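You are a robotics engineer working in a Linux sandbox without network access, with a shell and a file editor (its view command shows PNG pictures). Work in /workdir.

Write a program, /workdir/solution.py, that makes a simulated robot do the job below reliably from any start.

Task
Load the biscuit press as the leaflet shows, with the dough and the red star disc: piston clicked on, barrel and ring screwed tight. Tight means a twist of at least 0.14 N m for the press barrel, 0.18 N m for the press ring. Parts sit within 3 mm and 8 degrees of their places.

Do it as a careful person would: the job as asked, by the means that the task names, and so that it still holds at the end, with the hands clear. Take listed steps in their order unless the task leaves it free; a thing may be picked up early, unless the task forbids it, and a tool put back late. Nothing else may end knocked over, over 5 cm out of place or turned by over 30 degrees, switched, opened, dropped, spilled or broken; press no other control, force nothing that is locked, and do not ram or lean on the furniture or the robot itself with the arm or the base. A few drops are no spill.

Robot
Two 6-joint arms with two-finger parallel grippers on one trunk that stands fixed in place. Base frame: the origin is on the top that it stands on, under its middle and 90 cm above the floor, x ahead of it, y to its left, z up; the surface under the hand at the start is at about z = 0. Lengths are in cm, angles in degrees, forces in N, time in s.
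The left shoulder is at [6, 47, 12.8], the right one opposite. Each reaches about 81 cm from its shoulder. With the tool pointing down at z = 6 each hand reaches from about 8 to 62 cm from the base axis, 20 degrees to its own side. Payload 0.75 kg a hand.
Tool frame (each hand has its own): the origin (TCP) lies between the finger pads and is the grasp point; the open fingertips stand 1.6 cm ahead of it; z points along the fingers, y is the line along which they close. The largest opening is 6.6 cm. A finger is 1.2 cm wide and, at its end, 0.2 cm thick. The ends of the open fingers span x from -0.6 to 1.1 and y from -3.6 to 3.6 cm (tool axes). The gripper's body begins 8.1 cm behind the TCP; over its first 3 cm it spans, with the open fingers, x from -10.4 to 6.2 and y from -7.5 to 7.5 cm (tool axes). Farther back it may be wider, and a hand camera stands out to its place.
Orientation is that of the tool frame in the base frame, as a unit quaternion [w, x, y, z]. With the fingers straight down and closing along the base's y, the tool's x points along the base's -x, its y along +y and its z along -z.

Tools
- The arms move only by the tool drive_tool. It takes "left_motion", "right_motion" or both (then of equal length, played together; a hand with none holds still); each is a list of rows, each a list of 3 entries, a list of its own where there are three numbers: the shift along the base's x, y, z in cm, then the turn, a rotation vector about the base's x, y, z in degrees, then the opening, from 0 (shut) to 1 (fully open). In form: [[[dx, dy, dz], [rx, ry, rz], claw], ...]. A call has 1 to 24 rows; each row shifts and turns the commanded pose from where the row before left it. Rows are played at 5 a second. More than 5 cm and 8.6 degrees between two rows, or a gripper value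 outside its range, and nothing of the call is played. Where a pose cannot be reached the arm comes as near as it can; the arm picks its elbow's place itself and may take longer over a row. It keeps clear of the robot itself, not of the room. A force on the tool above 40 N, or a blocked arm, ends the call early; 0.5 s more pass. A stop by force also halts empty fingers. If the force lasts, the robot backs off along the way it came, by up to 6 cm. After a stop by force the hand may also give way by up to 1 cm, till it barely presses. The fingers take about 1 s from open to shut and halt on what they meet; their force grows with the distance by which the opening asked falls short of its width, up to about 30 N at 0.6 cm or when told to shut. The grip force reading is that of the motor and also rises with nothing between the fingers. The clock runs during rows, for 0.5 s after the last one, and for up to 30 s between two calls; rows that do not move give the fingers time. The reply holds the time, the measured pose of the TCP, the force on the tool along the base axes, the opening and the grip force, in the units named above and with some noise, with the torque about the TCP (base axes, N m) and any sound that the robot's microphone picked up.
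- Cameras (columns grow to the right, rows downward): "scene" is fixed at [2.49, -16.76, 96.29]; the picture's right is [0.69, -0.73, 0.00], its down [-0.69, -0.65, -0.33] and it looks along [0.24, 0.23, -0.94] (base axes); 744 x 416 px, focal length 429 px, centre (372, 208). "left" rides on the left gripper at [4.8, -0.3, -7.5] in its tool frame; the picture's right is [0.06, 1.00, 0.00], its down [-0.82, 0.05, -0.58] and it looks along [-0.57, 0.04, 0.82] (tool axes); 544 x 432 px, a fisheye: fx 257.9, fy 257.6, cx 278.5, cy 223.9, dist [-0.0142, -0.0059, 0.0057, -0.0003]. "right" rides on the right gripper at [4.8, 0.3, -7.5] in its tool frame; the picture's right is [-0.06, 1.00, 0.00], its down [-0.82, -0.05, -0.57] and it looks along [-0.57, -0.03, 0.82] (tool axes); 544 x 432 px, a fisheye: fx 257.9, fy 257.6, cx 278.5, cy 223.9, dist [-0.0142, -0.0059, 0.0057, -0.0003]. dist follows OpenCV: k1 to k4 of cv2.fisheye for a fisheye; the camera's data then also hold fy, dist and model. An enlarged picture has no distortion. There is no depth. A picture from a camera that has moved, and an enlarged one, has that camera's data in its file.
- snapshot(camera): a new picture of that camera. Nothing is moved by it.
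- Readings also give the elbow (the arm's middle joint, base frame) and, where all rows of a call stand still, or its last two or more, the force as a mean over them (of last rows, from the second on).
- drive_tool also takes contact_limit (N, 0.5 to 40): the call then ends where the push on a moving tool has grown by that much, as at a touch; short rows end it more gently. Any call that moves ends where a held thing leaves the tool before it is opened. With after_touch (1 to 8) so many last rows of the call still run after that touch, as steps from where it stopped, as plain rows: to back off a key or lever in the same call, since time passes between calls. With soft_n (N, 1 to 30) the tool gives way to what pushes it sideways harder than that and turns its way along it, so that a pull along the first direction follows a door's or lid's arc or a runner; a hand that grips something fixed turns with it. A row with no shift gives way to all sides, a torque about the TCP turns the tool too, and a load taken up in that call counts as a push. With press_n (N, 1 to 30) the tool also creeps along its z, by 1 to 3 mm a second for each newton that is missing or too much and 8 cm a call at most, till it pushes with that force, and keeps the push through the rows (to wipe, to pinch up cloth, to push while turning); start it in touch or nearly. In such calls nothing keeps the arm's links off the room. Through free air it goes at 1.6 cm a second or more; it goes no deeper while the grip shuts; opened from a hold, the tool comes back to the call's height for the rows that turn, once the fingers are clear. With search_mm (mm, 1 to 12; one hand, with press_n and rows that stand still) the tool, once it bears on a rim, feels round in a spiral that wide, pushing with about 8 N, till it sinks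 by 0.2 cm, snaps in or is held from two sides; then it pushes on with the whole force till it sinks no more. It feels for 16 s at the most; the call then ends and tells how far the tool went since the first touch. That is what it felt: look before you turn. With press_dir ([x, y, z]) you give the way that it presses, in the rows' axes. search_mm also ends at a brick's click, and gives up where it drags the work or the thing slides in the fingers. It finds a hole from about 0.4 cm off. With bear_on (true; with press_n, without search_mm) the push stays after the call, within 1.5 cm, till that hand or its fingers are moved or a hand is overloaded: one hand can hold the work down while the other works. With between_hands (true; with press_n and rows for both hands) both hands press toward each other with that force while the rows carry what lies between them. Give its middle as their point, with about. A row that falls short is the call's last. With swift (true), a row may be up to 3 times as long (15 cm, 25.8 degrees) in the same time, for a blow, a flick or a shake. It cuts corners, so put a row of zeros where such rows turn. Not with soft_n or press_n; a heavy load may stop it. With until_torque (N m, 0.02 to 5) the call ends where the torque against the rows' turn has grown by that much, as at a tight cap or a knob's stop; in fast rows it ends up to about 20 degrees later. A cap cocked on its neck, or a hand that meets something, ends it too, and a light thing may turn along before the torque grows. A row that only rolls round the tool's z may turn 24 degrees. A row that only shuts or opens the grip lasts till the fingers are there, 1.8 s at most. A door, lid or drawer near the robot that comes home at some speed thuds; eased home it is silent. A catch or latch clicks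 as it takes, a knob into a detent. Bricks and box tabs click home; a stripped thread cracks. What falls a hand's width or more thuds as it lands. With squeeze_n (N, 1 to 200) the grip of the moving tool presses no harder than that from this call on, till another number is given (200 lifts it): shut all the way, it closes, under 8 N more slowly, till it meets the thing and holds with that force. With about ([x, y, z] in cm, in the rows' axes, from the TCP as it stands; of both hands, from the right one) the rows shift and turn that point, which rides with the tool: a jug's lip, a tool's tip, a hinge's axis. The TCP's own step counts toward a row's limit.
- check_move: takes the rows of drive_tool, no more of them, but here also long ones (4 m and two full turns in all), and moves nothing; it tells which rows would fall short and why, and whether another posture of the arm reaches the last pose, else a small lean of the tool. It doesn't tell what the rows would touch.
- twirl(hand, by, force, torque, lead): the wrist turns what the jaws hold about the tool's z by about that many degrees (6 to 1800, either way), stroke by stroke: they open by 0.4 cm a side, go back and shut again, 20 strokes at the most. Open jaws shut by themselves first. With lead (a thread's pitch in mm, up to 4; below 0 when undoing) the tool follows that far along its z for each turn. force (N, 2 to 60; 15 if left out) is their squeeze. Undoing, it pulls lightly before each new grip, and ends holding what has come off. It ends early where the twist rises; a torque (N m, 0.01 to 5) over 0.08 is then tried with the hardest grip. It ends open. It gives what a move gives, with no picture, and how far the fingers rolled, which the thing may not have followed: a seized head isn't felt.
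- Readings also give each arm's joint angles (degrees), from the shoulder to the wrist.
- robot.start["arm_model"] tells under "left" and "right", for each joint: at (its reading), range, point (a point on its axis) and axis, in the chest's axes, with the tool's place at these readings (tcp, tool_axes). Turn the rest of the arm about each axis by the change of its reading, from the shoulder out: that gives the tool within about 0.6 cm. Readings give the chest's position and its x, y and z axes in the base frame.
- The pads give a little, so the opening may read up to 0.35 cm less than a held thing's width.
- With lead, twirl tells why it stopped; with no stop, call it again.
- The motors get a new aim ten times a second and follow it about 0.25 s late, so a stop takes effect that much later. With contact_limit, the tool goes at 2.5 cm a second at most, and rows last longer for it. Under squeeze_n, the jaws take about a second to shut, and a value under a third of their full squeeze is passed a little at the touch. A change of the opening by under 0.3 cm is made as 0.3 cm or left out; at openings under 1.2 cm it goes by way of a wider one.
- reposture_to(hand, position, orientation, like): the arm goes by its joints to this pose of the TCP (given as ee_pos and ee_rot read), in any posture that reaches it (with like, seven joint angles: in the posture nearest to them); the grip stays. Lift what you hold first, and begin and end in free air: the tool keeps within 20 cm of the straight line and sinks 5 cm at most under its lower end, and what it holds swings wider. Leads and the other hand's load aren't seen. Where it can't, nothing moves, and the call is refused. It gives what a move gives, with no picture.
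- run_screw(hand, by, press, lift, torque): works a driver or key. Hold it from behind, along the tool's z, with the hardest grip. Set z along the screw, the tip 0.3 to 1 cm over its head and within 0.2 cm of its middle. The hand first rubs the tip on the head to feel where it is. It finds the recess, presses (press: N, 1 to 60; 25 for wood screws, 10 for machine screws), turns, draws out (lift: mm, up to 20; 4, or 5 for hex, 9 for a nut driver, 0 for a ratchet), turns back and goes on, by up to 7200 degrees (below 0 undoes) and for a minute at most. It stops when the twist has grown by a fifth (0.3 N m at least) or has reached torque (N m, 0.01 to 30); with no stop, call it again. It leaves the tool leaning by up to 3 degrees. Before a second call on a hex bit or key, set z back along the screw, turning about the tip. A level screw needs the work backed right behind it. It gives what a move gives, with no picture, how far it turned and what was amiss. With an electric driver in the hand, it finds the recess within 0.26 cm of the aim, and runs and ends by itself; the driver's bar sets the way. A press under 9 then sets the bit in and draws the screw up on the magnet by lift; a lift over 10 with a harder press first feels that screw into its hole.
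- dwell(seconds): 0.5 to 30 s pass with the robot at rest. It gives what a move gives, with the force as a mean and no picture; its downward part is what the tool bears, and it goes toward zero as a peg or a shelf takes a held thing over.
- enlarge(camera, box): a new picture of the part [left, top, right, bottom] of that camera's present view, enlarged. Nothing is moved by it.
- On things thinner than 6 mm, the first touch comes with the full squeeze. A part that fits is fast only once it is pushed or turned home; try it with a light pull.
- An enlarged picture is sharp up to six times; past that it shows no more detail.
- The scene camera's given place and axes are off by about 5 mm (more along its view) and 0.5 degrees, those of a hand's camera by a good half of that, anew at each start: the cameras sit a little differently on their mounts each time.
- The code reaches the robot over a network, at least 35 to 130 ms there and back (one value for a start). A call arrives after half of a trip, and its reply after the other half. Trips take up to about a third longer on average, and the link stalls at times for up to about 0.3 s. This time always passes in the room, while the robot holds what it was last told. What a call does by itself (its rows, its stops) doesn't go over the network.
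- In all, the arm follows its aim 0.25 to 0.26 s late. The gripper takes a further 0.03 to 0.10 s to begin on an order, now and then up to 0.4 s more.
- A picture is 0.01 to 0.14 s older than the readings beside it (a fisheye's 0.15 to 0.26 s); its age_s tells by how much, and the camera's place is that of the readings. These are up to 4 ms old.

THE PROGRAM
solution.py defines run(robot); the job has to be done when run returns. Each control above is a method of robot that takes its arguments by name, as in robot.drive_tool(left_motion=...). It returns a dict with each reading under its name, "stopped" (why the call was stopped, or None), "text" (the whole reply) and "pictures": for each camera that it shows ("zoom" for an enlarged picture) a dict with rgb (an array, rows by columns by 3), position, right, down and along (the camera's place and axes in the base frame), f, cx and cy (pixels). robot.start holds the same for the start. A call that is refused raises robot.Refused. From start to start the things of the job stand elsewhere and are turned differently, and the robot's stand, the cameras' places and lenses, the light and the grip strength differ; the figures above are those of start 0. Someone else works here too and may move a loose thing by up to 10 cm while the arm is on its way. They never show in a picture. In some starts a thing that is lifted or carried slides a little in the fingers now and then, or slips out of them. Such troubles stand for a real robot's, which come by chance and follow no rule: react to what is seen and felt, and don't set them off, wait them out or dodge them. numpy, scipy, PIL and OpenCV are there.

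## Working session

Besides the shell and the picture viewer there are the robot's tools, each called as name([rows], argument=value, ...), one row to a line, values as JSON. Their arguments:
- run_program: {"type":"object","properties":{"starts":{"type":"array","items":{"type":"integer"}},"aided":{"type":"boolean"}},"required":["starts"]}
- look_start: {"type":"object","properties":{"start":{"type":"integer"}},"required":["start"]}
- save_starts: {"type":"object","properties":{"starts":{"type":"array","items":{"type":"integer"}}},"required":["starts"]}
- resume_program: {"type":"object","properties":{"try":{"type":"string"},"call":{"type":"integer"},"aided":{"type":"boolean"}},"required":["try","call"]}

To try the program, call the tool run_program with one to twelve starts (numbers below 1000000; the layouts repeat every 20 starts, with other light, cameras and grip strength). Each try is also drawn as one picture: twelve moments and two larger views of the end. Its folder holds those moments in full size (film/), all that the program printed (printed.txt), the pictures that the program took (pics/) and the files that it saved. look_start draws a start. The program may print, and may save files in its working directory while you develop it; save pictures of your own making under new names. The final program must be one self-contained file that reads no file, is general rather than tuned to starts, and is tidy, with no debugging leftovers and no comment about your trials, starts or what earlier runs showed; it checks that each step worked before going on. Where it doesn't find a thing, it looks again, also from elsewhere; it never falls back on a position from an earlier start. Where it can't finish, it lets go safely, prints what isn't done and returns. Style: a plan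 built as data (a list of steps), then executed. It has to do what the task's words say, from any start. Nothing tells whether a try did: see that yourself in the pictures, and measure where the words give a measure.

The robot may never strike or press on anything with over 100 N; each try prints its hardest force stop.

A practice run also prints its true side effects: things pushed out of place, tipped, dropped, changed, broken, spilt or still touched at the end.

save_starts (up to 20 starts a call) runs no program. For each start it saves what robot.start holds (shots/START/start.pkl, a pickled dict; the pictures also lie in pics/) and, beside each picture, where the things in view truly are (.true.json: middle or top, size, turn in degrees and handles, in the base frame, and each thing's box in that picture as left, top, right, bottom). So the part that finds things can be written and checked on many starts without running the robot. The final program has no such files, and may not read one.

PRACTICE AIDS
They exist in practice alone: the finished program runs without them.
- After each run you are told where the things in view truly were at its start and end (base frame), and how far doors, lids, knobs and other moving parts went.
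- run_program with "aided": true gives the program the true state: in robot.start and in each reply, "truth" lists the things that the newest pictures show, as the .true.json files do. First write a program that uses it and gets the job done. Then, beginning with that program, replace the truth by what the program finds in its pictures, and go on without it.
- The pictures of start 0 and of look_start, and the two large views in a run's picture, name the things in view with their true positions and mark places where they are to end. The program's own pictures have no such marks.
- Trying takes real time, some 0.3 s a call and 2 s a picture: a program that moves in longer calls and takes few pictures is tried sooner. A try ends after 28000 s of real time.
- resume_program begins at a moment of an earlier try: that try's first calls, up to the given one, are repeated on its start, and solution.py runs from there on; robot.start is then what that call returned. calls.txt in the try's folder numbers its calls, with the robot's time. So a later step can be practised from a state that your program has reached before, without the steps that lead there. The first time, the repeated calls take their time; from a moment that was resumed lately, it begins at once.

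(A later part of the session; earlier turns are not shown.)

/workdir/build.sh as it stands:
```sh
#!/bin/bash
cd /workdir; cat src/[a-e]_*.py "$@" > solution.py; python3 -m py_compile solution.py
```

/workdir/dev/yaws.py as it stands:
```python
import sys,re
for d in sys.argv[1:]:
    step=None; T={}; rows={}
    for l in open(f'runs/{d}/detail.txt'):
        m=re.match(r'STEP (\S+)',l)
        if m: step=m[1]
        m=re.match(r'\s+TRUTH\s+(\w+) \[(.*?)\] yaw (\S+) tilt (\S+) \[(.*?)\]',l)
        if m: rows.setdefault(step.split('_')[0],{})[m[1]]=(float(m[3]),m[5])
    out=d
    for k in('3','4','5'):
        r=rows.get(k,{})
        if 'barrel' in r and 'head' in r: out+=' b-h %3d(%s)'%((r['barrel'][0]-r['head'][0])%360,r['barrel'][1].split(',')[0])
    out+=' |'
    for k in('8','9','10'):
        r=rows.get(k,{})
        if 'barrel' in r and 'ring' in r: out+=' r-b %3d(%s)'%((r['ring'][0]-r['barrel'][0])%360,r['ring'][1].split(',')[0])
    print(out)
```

```bash
cd /workdir && sed -i "s/for k in('3','4','5')/for k in('5','6','7')/; s/for k in('8','9','10')/for k in('10','11','12')/" dev/yaws.py && python3 dev/yaws.py $(cd runs; ls -d 031_*); for d in runs/031_*; do echo $d $(awk '/^STEP/{s=$3" "$4} s=="put_on piston" && /check_grip/{printf "%s%s ", $1, $(NF-2)}' $d/detail.txt); done
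```

```text
031_start60 b-h 339(6.8) b-h 142(6.0) b-h 142(6.0) | r-b 204(17.7) r-b  21(16.9) r-b  20(16.9)
031_start62 b-h 216(6.8) b-h  45(6.0) b-h  36(6.0) | r-b 272(17.7) r-b  88(16.9) r-b  87(16.9)
031_start68 b-h 194(6.8) b-h  22(6.0) b-h  15(6.0) | r-b 236(17.7) r-b  51(16.9) r-b  51(16.9)
031_start70 b-h 284(6.8) b-h 113(6.0) b-h 104(6.0) | r-b 125(17.7) r-b 287(16.9) r-b 286(16.9)
031_start71 b-h  62(6.8) b-h 259(6.0) b-h 247(6.0) | r-b 224(17.7) r-b 104(17.0) r-b  39(16.9)
031_start72 b-h  99(6.8) b-h 290(6.0) b-h 278(6.0) | r-b 101(17.7) r-b 276(16.9) r-b 275(16.9)
031_start73 b-h  85(6.8) b-h 336(6.1) b-h 240(6.0) | r-b 285(17.7) r-b  90(16.9) r-b  87(16.9)
031_start74 b-h 296(6.8) b-h 132(6.0) b-h 116(6.0) | r-b 338(17.7) r-b 111(16.9) r-b 110(16.9)
031_start75 b-h 175(6.8) b-h 355(6.0) b-h 354(6.0) | r-b 225(17.7) r-b  41(16.9) r-b  40(16.9)
031_start76 b-h  28(6.8) b-h 259(6.1) b-h 213(6.0) | r-b 237(17.7) r-b  54(16.9) r-b  54(16.9)
031_start78 b-h 129(6.8) b-h 309(6.0) b-h 309(6.0) | r-b  10(17.7) r-b 186(16.9) r-b 185(16.9)
031_start79 b-h   3(6.8) b-h 198(6.0) b-h 183(6.0) | r-b 215(17.7) r-b  31(16.9) r-b  30(16.9)
runs/031_start60 [15]0.85 [17]0.72
runs/031_start62 [14]0.87 [16]0.64
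runs/031_start68 [16]0.83 [18]0.67
runs/031_start70 [11]0.93 [13]0.68
runs/031_start71 [11]0.81 [13]0.63
runs/031_start72 [14]0.84 [16]0.61 [17]0.42 [18]0.48 [19]0.33 [20]0.24 [21]0.26 [22]0.30 [24]0.62 [26]0.60 [27]0.41 [28]0.46 [29]0.36 [30]0.26 [31]0.30 [32]0.26
runs/031_start73 [18]0.94 [20]0.68
runs/031_start74 [18]0.81 [20]0.72 [22]0.69 [24]0.69
runs/031_start75 [16]0.83 [18]0.51 [19]0.35 [20]0.41 [21]0.23 [22]0.21 [23]0.22 [24]0.23
runs/031_start76 [13]0.80 [15]0.58 [16]0.58 [17]0.41 [18]0.26 [19]0.27 [20]0.23 [21]0.28
runs/031_start78 [13]0.85 [15]0.56 [16]0.56 [17]0.44 [18]0.29 [19]0.24 [20]0.23 [21]0.27
runs/031_start79 [12]0.94 [14]0.69
```

```bash
cd /workdir && ./build.sh && awk 'length>120' solution.py | wc -l; python3 -m pyflakes solution.py 2>&1 | head; python3 - <<'E'
import ast,re,collections
src=open('/workdir/solution.py').read()
t=ast.parse(src)
names=set()
for n in ast.walk(t):
    if isinstance(n,(ast.FunctionDef,ast.ClassDef)): names.add(n.name)
    if isinstance(n,ast.Name) and isinstance(n.ctx,ast.Store): names.add(n.id)
    if isinstance(n,ast.Attribute) and isinstance(n.ctx,ast.Store): names.add(n.attr)
    if isinstance(n,ast.arg): names.add(n.arg)
    if isinstance(n,ast.alias): names.add(n.asname or n.name)
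for k in sorted(names):
    if len(re.findall(r'\b'+re.escape(k)+r'\b',src))<2: print('once:',k)
E
wc solution.py; grep -n "truth\|open(" solution.py
```

```text
0
python3.13: No module named pyflakes
once: __getitem__
once: __mul__
 1477  8095 68893 solution.py
```

run_program(starts=[1000,1001,1002,1003,1004,1005,1006,1007,1008,1009], aided=false)

```text
start 1000: the program ran to its end; ended at 970 s after 876 calls; force stops 0; side effects: none; picture: runs/033_start1000/film.png
truly, at the start (base frame, cm): biscuit press head middle [22.4, -5.9, 4.4], turned -99.0 degrees; dough roll middle [32.5, -17.3, 4.3], turned -34.0 degrees; star disc middle [26.0, -18.2, 1.9], turned -90.0 degrees; press piston middle [24.5, 14.5, 1.3], turned 100.0 degrees; press barrel middle [36.1, 19.9, 6.4], turned -89.0 degrees; press ring middle [27.5, 23.1, 1.3], turned -107.0 degrees; press disc tray middle [31.0, -23.0, 0.7], turned -90.0 degrees; press parts tray middle [31.1, 19.8, 0.6], turned -89.0 degrees; bar disc middle [36.0, -27.8, 1.9], turned -90.0 degrees; flower disc middle [26.0, -27.8, 1.9], turned -90.0 degrees; biscuit press leaflet middle [59.2, 11.5, 13.3], turned -88.0 degrees
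truly, at the end (base frame, cm): biscuit press head middle [26.9, 5.5, 4.4], turned -179.0 degrees; dough roll middle [27.1, 5.7, 13.2], turned 24.0 degrees; star disc middle [26.9, 5.5, 17.9], turned -80.0 degrees; press barrel middle [27.0, 5.5, 12.0], turned -20.0 degrees; press ring middle [27.0, 5.5, 17.8], turned 24.0 degrees; flower disc middle [26.0, -27.8, 1.9], turned -90.0 degrees; bar disc middle [36.0, -27.8, 1.9], turned -90.0 degrees; press disc tray middle [31.0, -23.0, 0.7], turned -90.0 degrees; press parts tray middle [31.1, 19.8, 0.6], turned -89.0 degrees
put on the ring: the ring is not where it was
put on the ring: the head is not where it was
put on the ring: stopped in row 11 (left hand): the held thing left the tool; the commanded pose is now the measured one
The press is loaded.

start 1001: the program ran to its end; ended at 1042 s after 1085 calls; force stops 0; side effects: none; picture: runs/033_start1001/film.png
truly, at the start (base frame, cm): biscuit press head middle [13.9, -2.2, 4.4], turned -75.0 degrees; dough roll middle [22.3, -18.2, 4.3], turned 18.0 degrees; star disc middle [16.0, -18.2, 1.9], turned -90.0 degrees; press piston middle [20.2, 16.2, 1.3], turned 17.0 degrees; press barrel middle [28.1, 21.6, 6.4], turned -102.0 degrees; press ring middle [17.7, 25.0, 1.3], turned -170.0 degrees; biscuit press leaflet middle [50.2, 8.4, 13.3], turned -92.0 degrees; press parts tray middle [23.2, 22.6, 0.6], turned -102.0 degrees; press disc tray middle [21.0, -23.0, 0.7], turned -90.0 degrees; bar disc middle [26.0, -27.8, 1.9], turned -90.0 degrees; flower disc middle [16.0, -27.8, 1.9], turned -90.0 degrees
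truly, at the end (base frame, cm): biscuit press head middle [10.7, -1.3, 4.4], turned 150.0 degrees; dough roll middle [10.9, -1.4, 13.2], turned 41.0 degrees; star disc middle [15.2, -17.1, 1.5], turned -88.0 degrees; press piston middle [10.7, -1.3, 8.4], turned -180.0 degrees; press barrel middle [10.7, -1.3, 12.0], turned -101.0 degrees; press ring middle [17.9, 25.5, 1.3], turned -174.0 degrees; bar disc middle [26.7, -29.2, 1.9], turned -93.0 degrees; flower disc middle [16.8, -28.6, 1.9], turned -94.0 degrees; press disc tray middle [22.0, -24.1, 0.7], turned -93.0 degrees; press parts tray middle [23.3, 22.6, 0.6], turned -105.0 degrees; chopping board middle [55.0, -37.0, 0.7], turned 90.0 degrees; biscuit press leaflet middle [50.2, 8.4, 13.3], turned -92.0 degrees
put on the disc: the disc does not go into its place
put on the disc: the disc does not go into its place
put on the disc: the disc is not where it was
put on the disc: the disc is not where it was
put on the disc: the disc is not where it was
put on the disc: the disc is not where it was
Not done: put on the disc, put on the ring, screw the ring, hold and tighten the ring, clear away the hands

start 1002: the program ran to its end; ended at 846 s after 701 calls; force stops 0; side effects: none; picture: runs/033_start1002/film.png
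truly, at the start (base frame, cm): biscuit press head middle [18.0, -5.0, 4.4], turned 51.0 degrees; dough roll middle [24.3, -25.7, 4.3], turned -4.0 degrees; star disc middle [16.0, -23.2, 1.9], turned -90.0 degrees; press piston middle [20.2, 11.9, 1.3], turned 11.0 degrees; press barrel middle [27.3, 17.2, 6.4], turned -70.0 degrees; press ring middle [16.4, 18.1, 1.3], turned -70.0 degrees; biscuit press leaflet middle [50.3, 5.8, 13.3], turned -80.0 degrees; press parts tray middle [22.6, 15.5, 0.6], turned -70.0 degrees; bar disc middle [26.0, -32.8, 1.9], turned -90.0 degrees; press disc tray middle [21.0, -28.0, 0.7], turned -90.0 degrees; flower disc middle [16.0, -32.8, 1.9], turned -90.0 degrees; chopping board middle [55.0, -42.0, 0.7], turned 90.0 degrees
truly, at the end (base frame, cm): biscuit press head middle [17.1, -5.8, 4.4], turned 1.0 degrees; dough roll middle [17.0, -5.6, 13.2], turned -16.0 degrees; star disc middle [17.0, -5.8, 17.9], turned -121.0 degrees; press piston middle [17.0, -5.8, 8.4], turned -81.0 degrees; press barrel middle [17.0, -5.8, 12.0], turned 36.0 degrees; press ring middle [17.0, -5.8, 17.8], turned 73.0 degrees; bar disc middle [26.0, -32.8, 1.9], turned -90.0 degrees; flower disc middle [16.0, -32.8, 1.9], turned -90.0 degrees; press disc tray middle [21.0, -28.0, 0.7], turned -90.0 degrees; press parts tray middle [22.6, 15.5, 0.6], turned -70.0 degrees; chopping board middle [55.0, -42.0, 0.7], turned 90.0 degrees; biscuit press leaflet middle [50.3, 5.8, 13.3], turned -80.0 degrees
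The press is loaded.

start 1003: the program ran to its end; ended at 896 s after 800 calls; force stops 0; side effects: none; picture: runs/033_start1003/film.png
truly, at the start (base frame, cm): biscuit press head middle [18.4, 0.6, 4.4], turned 19.0 degrees; dough roll middle [29.5, -13.9, 4.3], turned -43.0 degrees; star disc middle [21.0, -13.2, 1.9], turned -90.0 degrees; press piston middle [25.0, 18.0, 1.3], turned 3.0 degrees; press barrel middle [30.8, 24.8, 6.4], turned -82.0 degrees; press ring middle [18.7, 29.4, 1.3], turned -65.0 degrees; bar disc middle [31.0, -22.8, 1.9], turned -90.0 degrees; press disc tray middle [26.0, -18.0, 0.7], turned -90.0 degrees; press parts tray middle [25.9, 24.1, 0.6], turned -82.0 degrees; flower disc middle [21.0, -22.8, 1.9], turned -90.0 degrees; biscuit press leaflet middle [60.3, 11.1, 13.3], turned -89.0 degrees; chopping board middle [60.0, -32.0, 0.7], turned 90.0 degrees
truly, at the end (base frame, cm): biscuit press head middle [20.3, 0.7, 4.4], turned -127.0 degrees; dough roll middle [20.3, 0.8, 13.2], turned -100.0 degrees; star disc middle [20.3, 0.7, 17.9], turned -162.0 degrees; press piston middle [20.3, 0.7, 8.4], turned 155.0 degrees; press barrel middle [20.3, 0.7, 12.0], turned -77.0 degrees; press ring middle [20.3, 0.7, 17.8], turned 14.0 degrees; flower disc middle [21.0, -22.8, 1.9], turned -90.0 degrees; bar disc middle [31.0, -22.8, 1.9], turned -90.0 degrees; press parts tray middle [25.8, 24.3, 0.6], turned -82.0 degrees; press disc tray middle [26.0, -18.0, 0.7], turned -90.0 degrees; chopping board middle [60.0, -32.0, 0.7], turned 90.0 degrees
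The press is loaded.

start 1004: the program ran to its end; ended at 882 s after 712 calls; force stops 0; side effects: none; picture: runs/033_start1004/film.png
truly, at the start (base frame, cm): biscuit press head middle [22.7, -3.4, 4.4], turned -21.0 degrees; dough roll middle [23.9, -17.6, 4.3], turned 177.0 degrees; star disc middle [16.0, -18.2, 1.9], turned -90.0 degrees; press piston middle [12.6, 16.3, 1.3], turned -125.0 degrees; press barrel middle [25.6, 19.2, 6.4], turned -99.0 degrees; press ring middle [18.8, 26.4, 1.3], turned 0.0 degrees; biscuit press leaflet middle [45.1, 11.1, 13.3], turned -93.0 degrees; bar disc middle [26.0, -27.8, 1.9], turned -90.0 degrees; press disc tray middle [21.0, -23.0, 0.7], turned -90.0 degrees; press parts tray middle [20.7, 20.0, 0.6], turned -99.0 degrees; flower disc middle [16.0, -27.8, 1.9], turned -90.0 degrees; chopping board middle [55.0, -37.0, 0.7], turned 90.0 degrees
truly, at the end (base frame, cm): biscuit press head middle [21.7, -2.7, 4.4], turned -91.0 degrees; dough roll middle [21.5, -2.7, 13.2], turned 147.0 degrees; star disc middle [21.7, -2.6, 17.9], turned -136.0 degrees; press piston middle [21.7, -2.6, 8.4], turned 173.0 degrees; press barrel middle [21.7, -2.6, 12.0], turned -8.0 degrees; press ring middle [21.7, -2.6, 17.8], turned 98.0 degrees; bar disc middle [26.0, -27.8, 1.9], turned -90.0 degrees; flower disc middle [16.0, -27.8, 1.9], turned -90.0 degrees; press disc tray middle [21.0, -23.0, 0.7], turned -90.0 degrees; press parts tray middle [20.7, 20.0, 0.6], turned -99.0 degrees; biscuit press leaflet middle [45.1, 11.1, 13.3], turned -93.0 degrees; chopping board middle [55.0, -37.0, 0.7], turned 90.0 degrees
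The press is loaded.

start 1005: the program ran to its end; ended at 715 s after 533 calls; force stops 0; side effects: none; picture: runs/033_start1005/film.png
truly, at the start (base frame, cm): biscuit press head middle [18.0, 0.9, 4.4], turned 111.0 degrees; dough roll middle [27.9, -14.6, 4.3], turned -112.0 degrees; star disc middle [21.0, -13.2, 1.9], turned -90.0 degrees; press piston middle [20.4, 18.4, 1.3], turned -34.0 degrees; press barrel middle [31.8, 26.2, 6.4], turned -86.0 degrees; press ring middle [21.5, 30.0, 1.3], turned -86.0 degrees; bar disc middle [31.0, -22.8, 1.9], turned -90.0 degrees; press disc tray middle [26.0, -18.0, 0.7], turned -90.0 degrees; flower disc middle [21.0, -22.8, 1.9], turned -90.0 degrees; press parts tray middle [26.8, 25.9, 0.6], turned -86.0 degrees; biscuit press leaflet middle [57.3, 11.7, 13.3], turned -91.0 degrees; chopping board middle [60.0, -32.0, 0.7], turned 90.0 degrees
truly, at the end (base frame, cm): biscuit press head middle [18.3, 0.5, 4.4], turned 52.0 degrees; dough roll middle [18.1, 0.5, 13.2], turned -94.0 degrees; star disc middle [21.0, -13.2, 1.9], turned -90.0 degrees; press barrel middle [18.3, 0.4, 12.0], turned 2.0 degrees; press ring middle [21.5, 30.0, 1.3], turned -86.0 degrees; press parts tray middle [26.8, 25.9, 0.6], turned -86.0 degrees; flower disc middle [21.0, -22.8, 1.9], turned -90.0 degrees; bar disc middle [31.0, -22.8, 1.9], turned -90.0 degrees; press disc tray middle [26.0, -18.0, 0.7], turned -90.0 degrees; chopping board middle [60.0, -32.0, 0.7], turned 90.0 degrees; biscuit press leaflet middle [57.3, 11.7, 13.3], turned -91.0 degrees
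put on the dough: the dough does not sit right
put on the dough: the dough is not held as it should be
put on the dough: the dough is not where it was
put on the dough: the dough is not where it was
put on the dough: the dough is not where it was
put on the dough: the dough is not where it was
Not done: put on the dough, put on the disc, put on the ring, screw the ring, hold and tighten the ring, clear away the hands

start 1006: the program ran to its end; ended at 845 s after 716 calls; force stops 0; side effects: none; picture: runs/033_start1006/film.png
truly, at the start (base frame, cm): biscuit press head middle [19.7, -4.3, 4.4], turned 17.0 degrees; dough roll middle [31.4, -27.6, 4.3], turned -89.0 degrees; star disc middle [21.1, -22.1, 1.9], turned -103.0 degrees; press piston middle [20.6, 12.3, 1.3], turned -17.0 degrees; press barrel middle [31.0, 14.0, 6.4], turned -90.0 degrees; press ring middle [22.0, 20.3, 1.3], turned 143.0 degrees; biscuit press leaflet middle [53.7, 8.6, 13.3], turned -91.0 degrees; press parts tray middle [26.0, 14.0, 0.6], turned -90.0 degrees; press disc tray middle [24.9, -27.8, 0.7], turned -103.0 degrees; bar disc middle [28.7, -33.6, 1.9], turned -103.0 degrees; flower disc middle [19.0, -31.4, 1.9], turned -103.0 degrees
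truly, at the end (base frame, cm): biscuit press head middle [17.7, -3.7, 4.4], turned -39.0 degrees; dough roll middle [17.6, -3.5, 13.2], turned -77.0 degrees; star disc middle [17.6, -3.7, 17.9], turned -111.0 degrees; press piston middle [17.7, -3.7, 8.4], turned -83.0 degrees; press barrel middle [17.7, -3.7, 12.0], turned 12.0 degrees; press ring middle [17.7, -3.7, 17.8], turned -102.0 degrees; bar disc middle [28.7, -33.6, 1.9], turned -103.0 degrees; flower disc middle [19.0, -31.4, 1.9], turned -103.0 degrees; press disc tray middle [24.9, -27.8, 0.7], turned -103.0 degrees; press parts tray middle [26.0, 14.2, 0.6], turned -91.0 degrees; biscuit press leaflet middle [53.7, 8.6, 13.3], turned -91.0 degrees; chopping board middle [60.0, -42.0, 0.7], turned 90.0 degrees
The press is loaded.

start 1007: the program ran to its end; ended at 715 s after 585 calls; force stops 0; side effects: bp dough was dropped, not set down; picture: runs/033_start1007/film.png
truly, at the start (base frame, cm): biscuit press head middle [23.2, 2.7, 4.4], turned 46.0 degrees; dough roll middle [27.9, -13.0, 4.3], turned 121.0 degrees; star disc middle [21.1, -12.9, 1.9], turned -97.0 degrees; press piston middle [25.9, 19.5, 1.3], turned -10.0 degrees; press barrel middle [32.5, 25.7, 6.4], turned -87.0 degrees; press ring middle [22.3, 29.7, 1.3], turned -87.0 degrees; press disc tray middle [25.5, -18.2, 0.7], turned -97.0 degrees; bar disc middle [29.9, -23.6, 1.9], turned -97.0 degrees; biscuit press leaflet middle [51.9, 14.6, 13.3], turned -85.0 degrees; press parts tray middle [27.5, 25.5, 0.6], turned -87.0 degrees; flower disc middle [20.0, -22.4, 1.9], turned -97.0 degrees; chopping board middle [60.0, -32.0, 0.7], turned 90.0 degrees
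truly, at the end (base frame, cm): biscuit press head middle [23.7, 2.6, 4.4], turned 23.0 degrees; dough roll middle [32.7, -13.1, 2.8], turned -33.0 degrees; star disc middle [21.6, -13.2, 1.9], turned -95.0 degrees; press barrel middle [23.7, 2.6, 12.0], turned 44.0 degrees; press ring middle [22.3, 29.7, 1.3], turned -87.0 degrees; bar disc middle [29.9, -23.7, 1.9], turned -97.0 degrees; flower disc middle [20.0, -22.5, 1.9], turned -97.0 degrees; press parts tray middle [27.5, 25.5, 0.6], turned -87.0 degrees; press disc tray middle [25.5, -18.4, 0.7], turned -97.0 degrees; biscuit press leaflet middle [51.9, 14.6, 13.3], turned -85.0 degrees; chopping board middle [60.0, -32.0, 0.7], turned 90.0 degrees
put on the dough: the head is not where it was
put on the dough: stopped in row 9 (right hand): the held thing left the tool; the commanded pose is now the measured one
put on the dough: the head is not where it was
put on the dough: the head is not where it was
put on the dough: stopped in row 10 (right hand): the held thing left the tool; the commanded pose is now the measured one
put on the dough: the dough is not where it was
Not done: put on the dough, put on the disc, put on the ring, screw the ring, hold and tighten the ring, clear away the hands

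start 1008: the program ran to its end; ended at 809 s after 676 calls; force stops 0; side effects: none; picture: runs/033_start1008/film.png
truly, at the start (base frame, cm): biscuit press head middle [24.2, -9.9, 4.4], turned 41.0 degrees; dough roll middle [36.0, -23.2, 4.3], turned -90.0 degrees; star disc middle [26.0, -23.2, 1.9], turned -90.0 degrees; press piston middle [33.9, 8.2, 1.3], turned 35.0 degrees; press barrel middle [38.8, 14.8, 6.4], turned -96.0 degrees; press ring middle [29.3, 20.3, 1.3], turned -96.0 degrees; bar disc middle [36.0, -32.8, 1.9], turned -90.0 degrees; press disc tray middle [31.0, -28.0, 0.7], turned -90.0 degrees; flower disc middle [26.0, -32.8, 1.9], turned -90.0 degrees; press parts tray middle [33.8, 15.3, 0.6], turned -96.0 degrees; biscuit press leaflet middle [65.9, 4.2, 13.3], turned -99.0 degrees; chopping board middle [65.0, -42.0, 0.7], turned 90.0 degrees
truly, at the end (base frame, cm): biscuit press head middle [24.0, -9.7, 4.4], turned 21.0 degrees; dough roll middle [23.9, -9.8, 13.2], turned -74.0 degrees; star disc middle [23.9, -9.7, 17.9], turned -90.0 degrees; press piston middle [24.0, -9.8, 8.4], turned -59.0 degrees; press barrel middle [24.0, -9.8, 12.0], turned 35.0 degrees; press ring middle [24.0, -9.8, 17.8], turned 76.0 degrees; flower disc middle [26.0, -32.8, 1.9], turned -90.0 degrees; bar disc middle [36.0, -32.8, 1.9], turned -90.0 degrees; press disc tray middle [31.0, -28.0, 0.7], turned -90.0 degrees; press parts tray middle [33.8, 15.3, 0.6], turned -96.0 degrees
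The press is loaded.

start 1009: the program ran to its end; ended at 925 s after 845 calls; force stops 0; side effects: none; picture: runs/033_start1009/film.png
truly, at the start (base frame, cm): biscuit press head middle [27.3, 1.3, 4.4], turned 129.0 degrees; dough roll middle [29.7, -15.2, 4.3], turned -167.0 degrees; star disc middle [20.8, -14.2, 1.9], turned -81.0 degrees; press piston middle [21.0, 19.5, 1.3], turned -90.0 degrees; press barrel middle [31.0, 24.0, 6.4], turned -90.0 degrees; press ring middle [21.0, 28.5, 1.3], turned -90.0 degrees; biscuit press leaflet middle [51.3, 16.3, 13.3], turned -95.0 degrees; bar disc middle [32.3, -22.1, 1.9], turned -81.0 degrees; press disc tray middle [26.5, -18.2, 0.7], turned -81.0 degrees; flower disc middle [22.4, -23.7, 1.9], turned -81.0 degrees; press parts tray middle [26.0, 24.0, 0.6], turned -90.0 degrees; chopping board middle [60.0, -32.0, 0.7], turned 90.0 degrees
truly, at the end (base frame, cm): biscuit press head middle [29.7, 3.4, 4.4], turned -137.0 degrees; dough roll middle [29.8, 3.4, 13.2], turned 14.0 degrees; star disc middle [29.7, 3.4, 17.9], turned 68.0 degrees; press piston middle [29.8, 3.5, 8.4], turned 61.0 degrees; press barrel middle [29.8, 3.5, 12.0], turned 161.0 degrees; press ring middle [29.8, 3.5, 17.8], turned -138.0 degrees; flower disc middle [22.4, -23.7, 1.9], turned -81.0 degrees; bar disc middle [32.3, -22.1, 1.9], turned -81.0 degrees; press parts tray middle [26.0, 24.0, 0.6], turned -90.0 degrees; press disc tray middle [26.5, -18.2, 0.7], turned -81.0 degrees; biscuit press leaflet middle [51.3, 16.3, 13.3], turned -95.0 degrees; chopping board middle [60.0, -32.0, 0.7], turned 90.0 degrees
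The press is loaded.
```

```bash
cd /workdir
ls runs/033_start1001 runs/033_start1001/pics | head -30; ls runs/033_start1001/pics | wc -l; tail -3 runs/033_start1001/calls.txt
```

```text
runs/033_start1001:
calls.txt
film
film.png
pics
printed.txt
solution.py

runs/033_start1001/pics:
000_left.json
000_left.png
000_right.json
000_right.png
000_scene.json
000_scene.png
003_zoom.json
003_zoom.png
007_zoom.json
007_zoom.png
010_left.json
010_left.png
013_zoom.json
013_zoom.png
014_zoom.json
014_zoom.png
015_zoom.json
015_zoom.png
016_zoom.json
016_zoom.png
017_zoom.json
326
1083 1038.5 s drive_tool
1084 1039.7 s drive_tool
1085 1042.4 s drive_tool
```

View /workdir/runs/033_start1001/film.png

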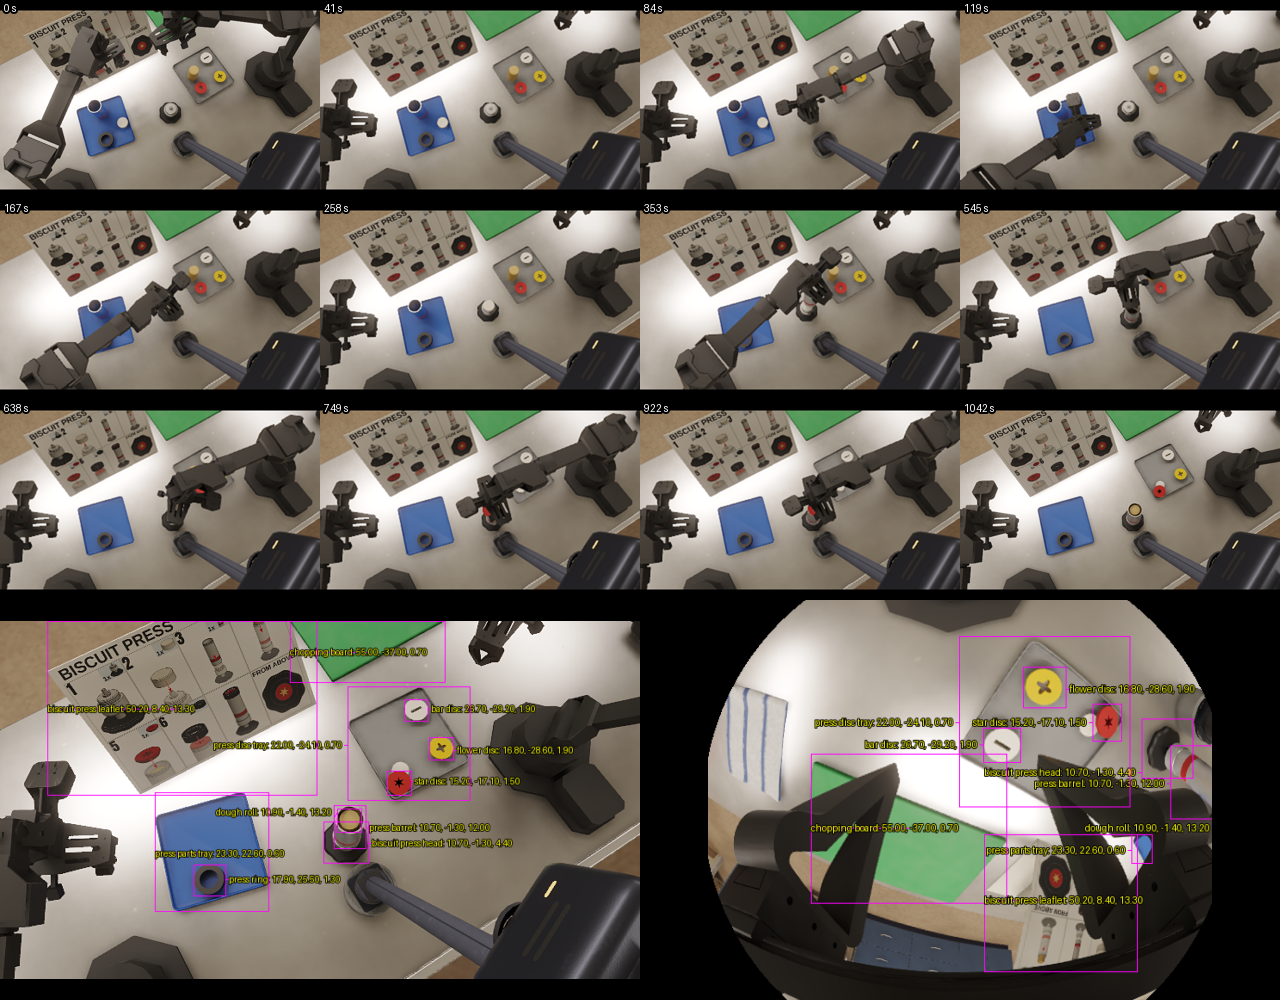

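View /workdir/runs/033_start1005/film.png

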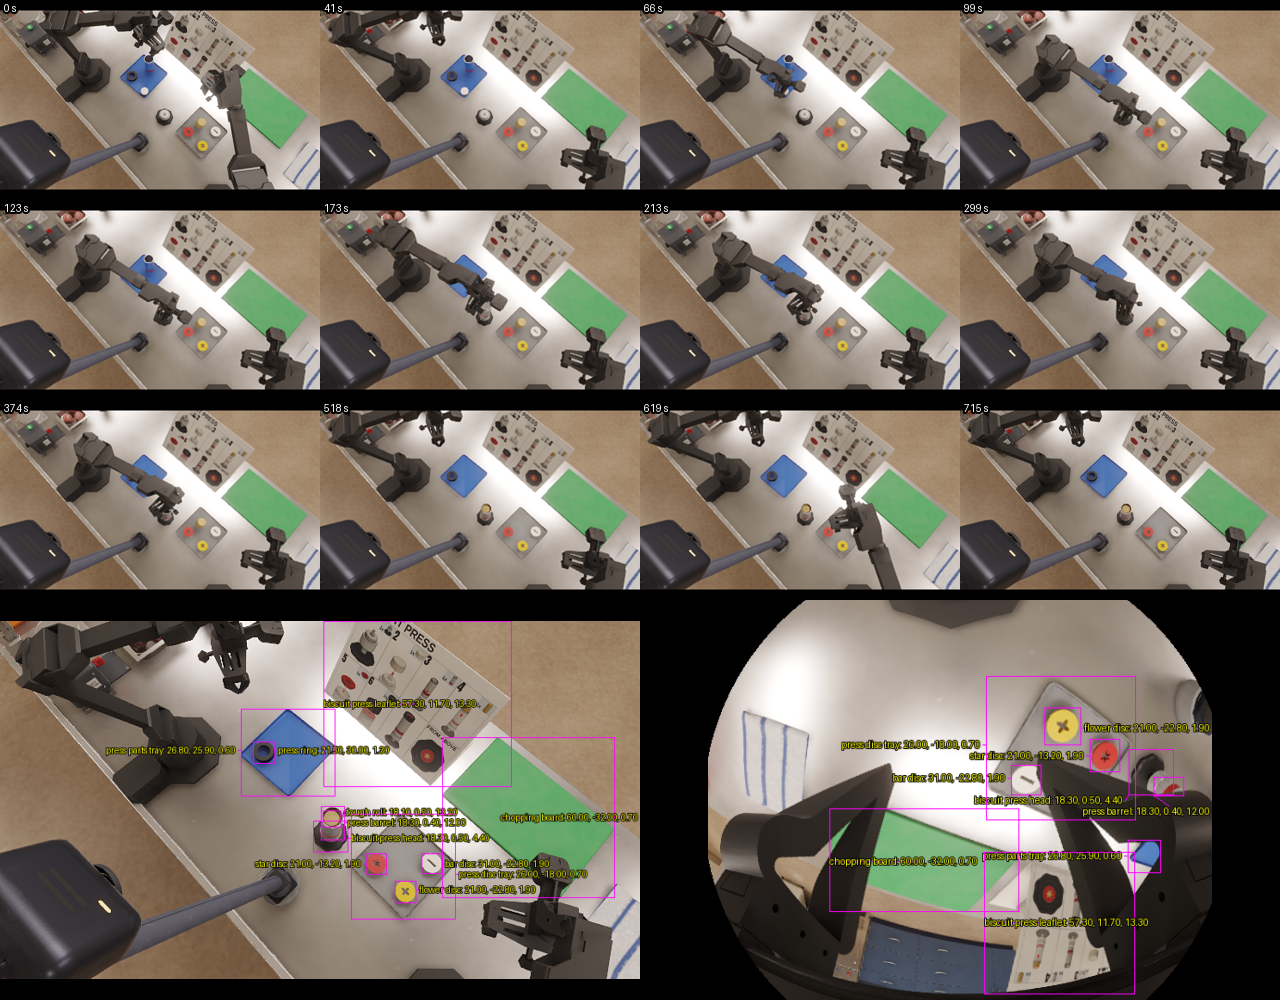

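View /workdir/runs/033_start1007/film.png

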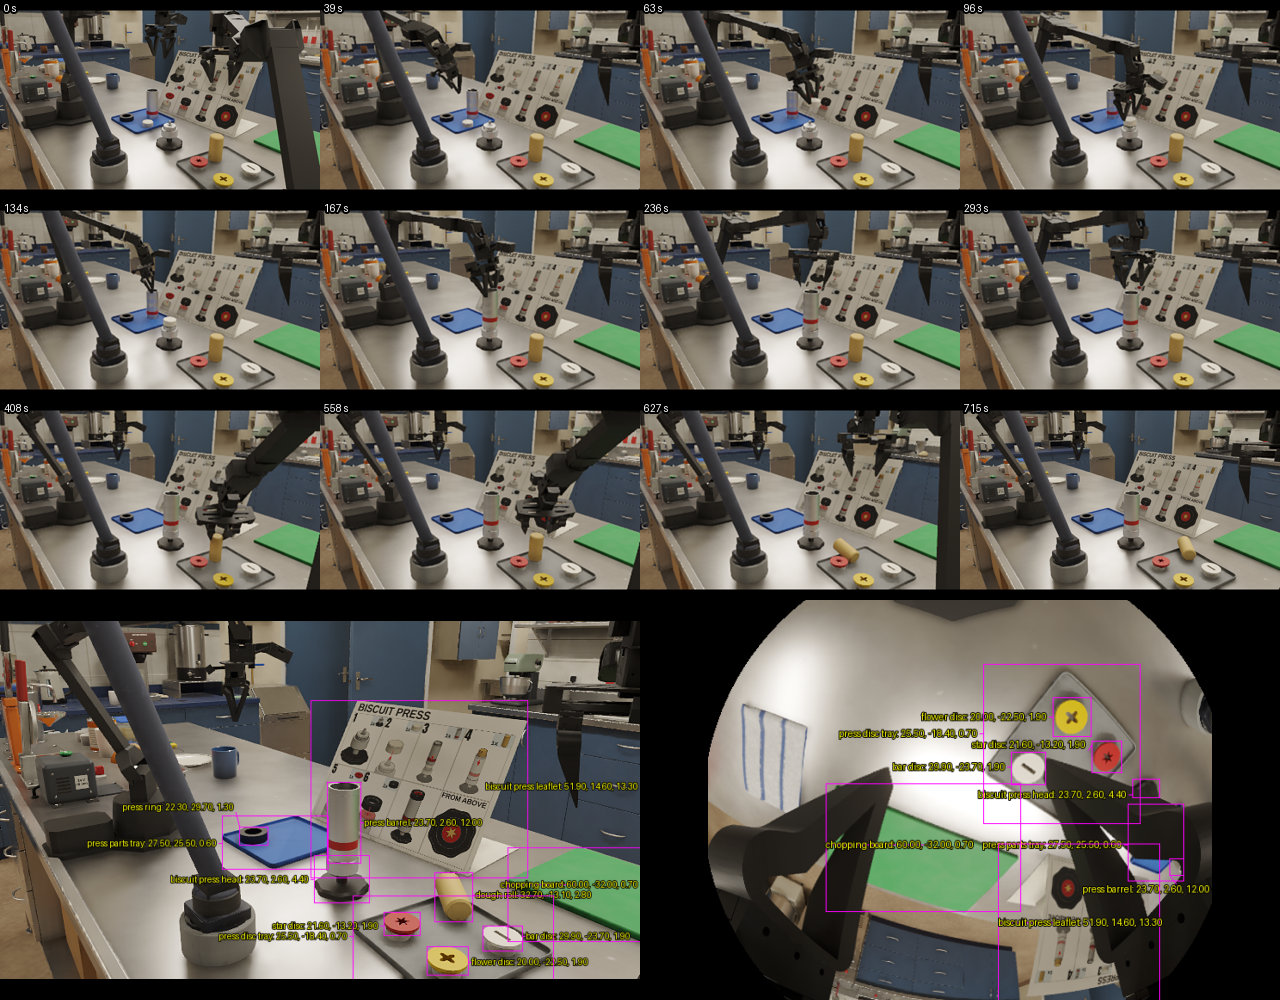

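```bash
cd /workdir && cat mont.py; for s in 1001 1005 1007; do echo $s; ls runs/033_start$s/pics/*.png | sed 's/.*\///; s/.png//; s/_zoom//' | tr '\n' ' '; echo; done
```

```text
import sys
from PIL import Image, ImageDraw
def mont(files,out,cols=2,scale=1.0):
    ims=[Image.open(f).convert('RGB') for f in files]
    ims=[i.resize((int(i.width*scale),int(i.height*scale)),Image.LANCZOS) if scale!=1 else i for i in ims]
    w=max(i.width for i in ims);h=max(i.height for i in ims)
    W=Image.new('RGB',(w*min(cols,len(ims)),h*((len(ims)+cols-1)//cols)))
    d=ImageDraw.Draw(W)
    for k,i in enumerate(ims):
        W.paste(i,((k%cols)*w,(k//cols)*h)); d.text(((k%cols)*w+3,(k//cols)*h+3),files[k][-28:],fill=(0,255,0))
    W.save(out)
if __name__=='__main__':
    mont(sys.argv[4:],sys.argv[1],int(sys.argv[2]),float(sys.argv[3]))
1001
000_left 000_right 000_scene 003 007 010_left 013 014 015 016 017 018 019 024_right 026 027 028 029 036_left 038 045 053 080 083 1001 1002 1015 1017 1021 1022 1032 1034 1037 1038 1049 1051 1056 1057 1069 1071 1075 1076 1086 1088 1092 1093 1102 1104 1107 1119 1122_right 1124 1128 1130_right 1132 1135 1138_right 1140 1142 114 120 127 143 149 158 159 177 180 188 189 214 217 223 224 242 245 255 256 276 278 282 283 304 313 316 317 344 352 372 376 379 380 405 407 413 414 440 450 458 459 494 504 505 538 542 543 582 592 593 620 627 631 632 676 681 694 700 704 705 719 756 760 765 776 782 788 789 809 811 815 816 826 828 832 833 848 850 854 855 869 871 876 877 890 892 895 896 909 911 914 915 924 926 930 943 949 955 969 973 976 977 993 995 
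1005
000_left 000_right 000_scene 003 006 008_left 011 012 013 014 015 019_right 021 022 023 024 029_left 032 035_left 040_right 046_left 049 052 059 073 078 082 083 110 113 122 123 154 159 175 180 183 184 220 227 232 233 271 283 284 318 327 328 349 356 360 361 399 404 419 423 426 427 444 469 474 479 506_left 512_right 517_left 523_right 525 530_left 533_left 538_right 541_right 543 545 547_right 550_right 553_right 555 557 559_right 562_right 565_right 567 569 571_right 574_right 577_right 579 581 
1007
000_left 000_right 000_scene 003 006 009_left 012 013 014 018_right 020 021 022 023 030_left 032 036 043 058 064 070 071 094 100 104 105 140 146 164 169 172 173 205 212 218 219 254 261 262 299 304 305 333 342 346 347 387 393 412 417 433_left 435 441_right 443 447 455 469 475 479 498 507_left 509 514 520 536 541 557_left 559 564_right 567 573 579 603 612 631 
```

```bash
cd /workdir && P=runs/033_start1005/pics; python3 mont.py /tmp/a.png 4 0.5 $P/{404,419,423,426,427,444,469,474,479,525,543,545}_zoom.png; P=runs/033_start1007/pics; python3 mont.py /tmp/b.png 4 0.5 $P/{387,393,412,417,435,443,447,455,469,475,479,498,509,514,520,536}_zoom.png; python3 -c "
from PIL import Image
print(Image.open('/tmp/a.png').size,Image.open('/tmp/b.png').size)"
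```

```text
(1088, 816) (1088, 1088)
```

View /tmp/a.png

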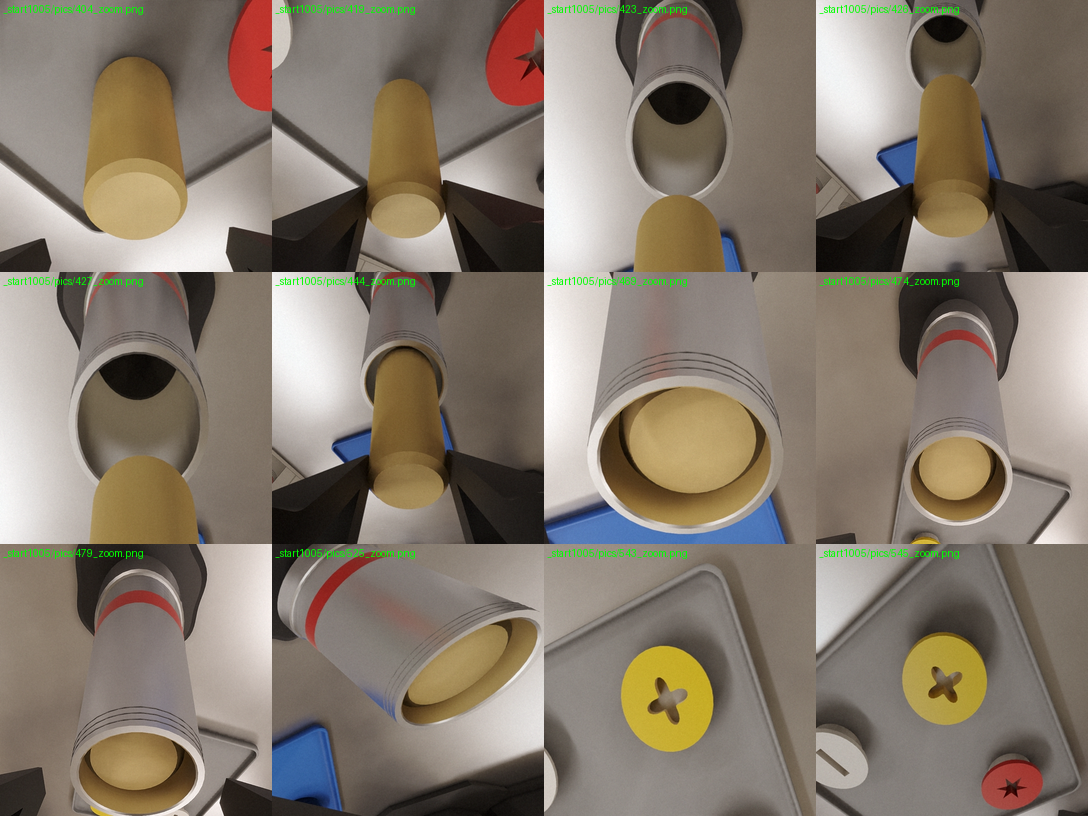

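View /tmp/b.png

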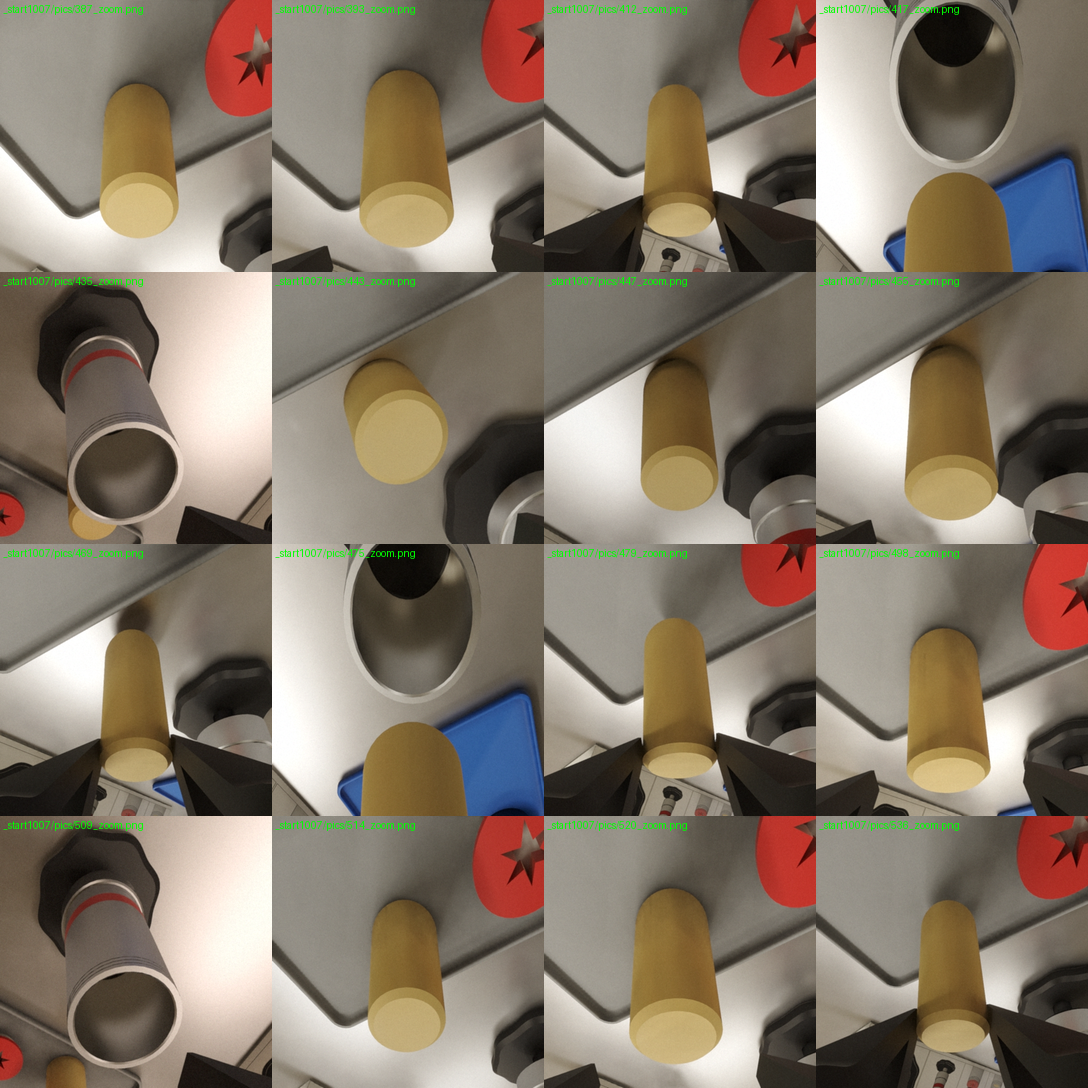

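View /workdir/runs/033_start1000/film.png

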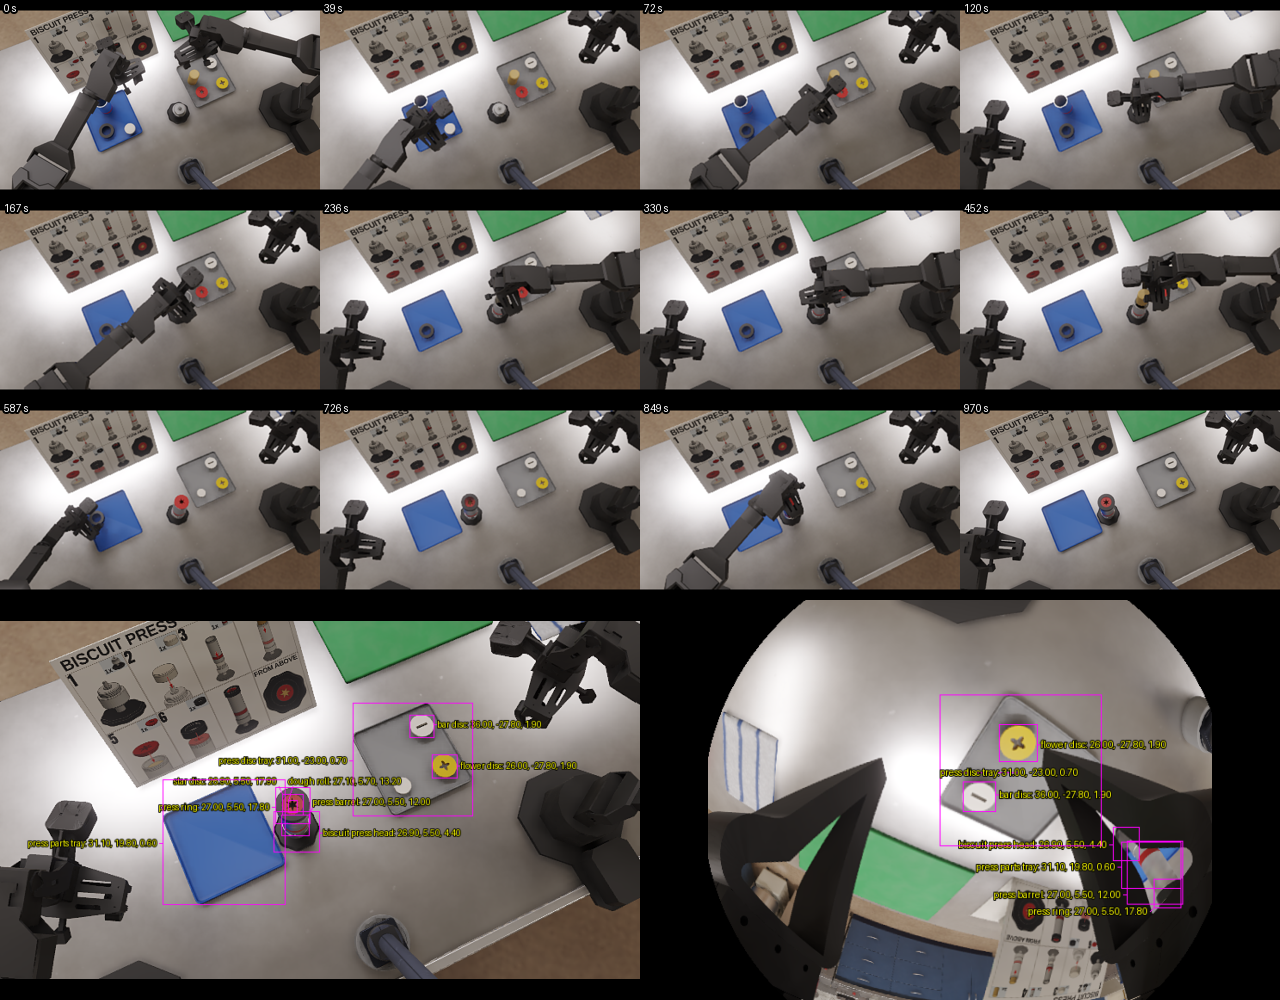

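```bash
cd /workdir && P=runs/033_start1001/pics; python3 mont.py /tmp/a.png 5 0.45 $P/{756,776,782,788,789,809,811,815,816,826,832,833,848,930,943,949,955,969,1102,1104,1107,1119,1124,1128,1132}_zoom.png; ls runs/033_start1000/pics/*.png | sed 's/.*\///; s/.png//; s/_zoom//' | tr '\n' ' '
```

```text
000_left 000_right 000_scene 003 007 009_left 012 013 014 015 016 021_right 023 024 025 026 029_right 031 038 045 060 065 069 070 106 114 119 120 152 157 175 181 184 185 214 222 225 226 265 270 271 308 318 319 345 352 360 361 421 426 441 446 449 450 463 490 494 499 515 519 524 525 543 545 550 551 571 578 583 586_left 588 591 598 615 619 623 624 654 656 671_right 673 674 675 679_left 681 685_right 688_right 690 691 693_right 695 698_right 700 701 704_right 706 707 709_right 711 712 715_left 717 719_left 721 722 725_left 727 728 732_right 734_right 736 737 742_left 744 745 747_left 749 751 756 761 762 788 797 798 824 830 831 850 856 864 865 877 883 887 898 900 901 
```

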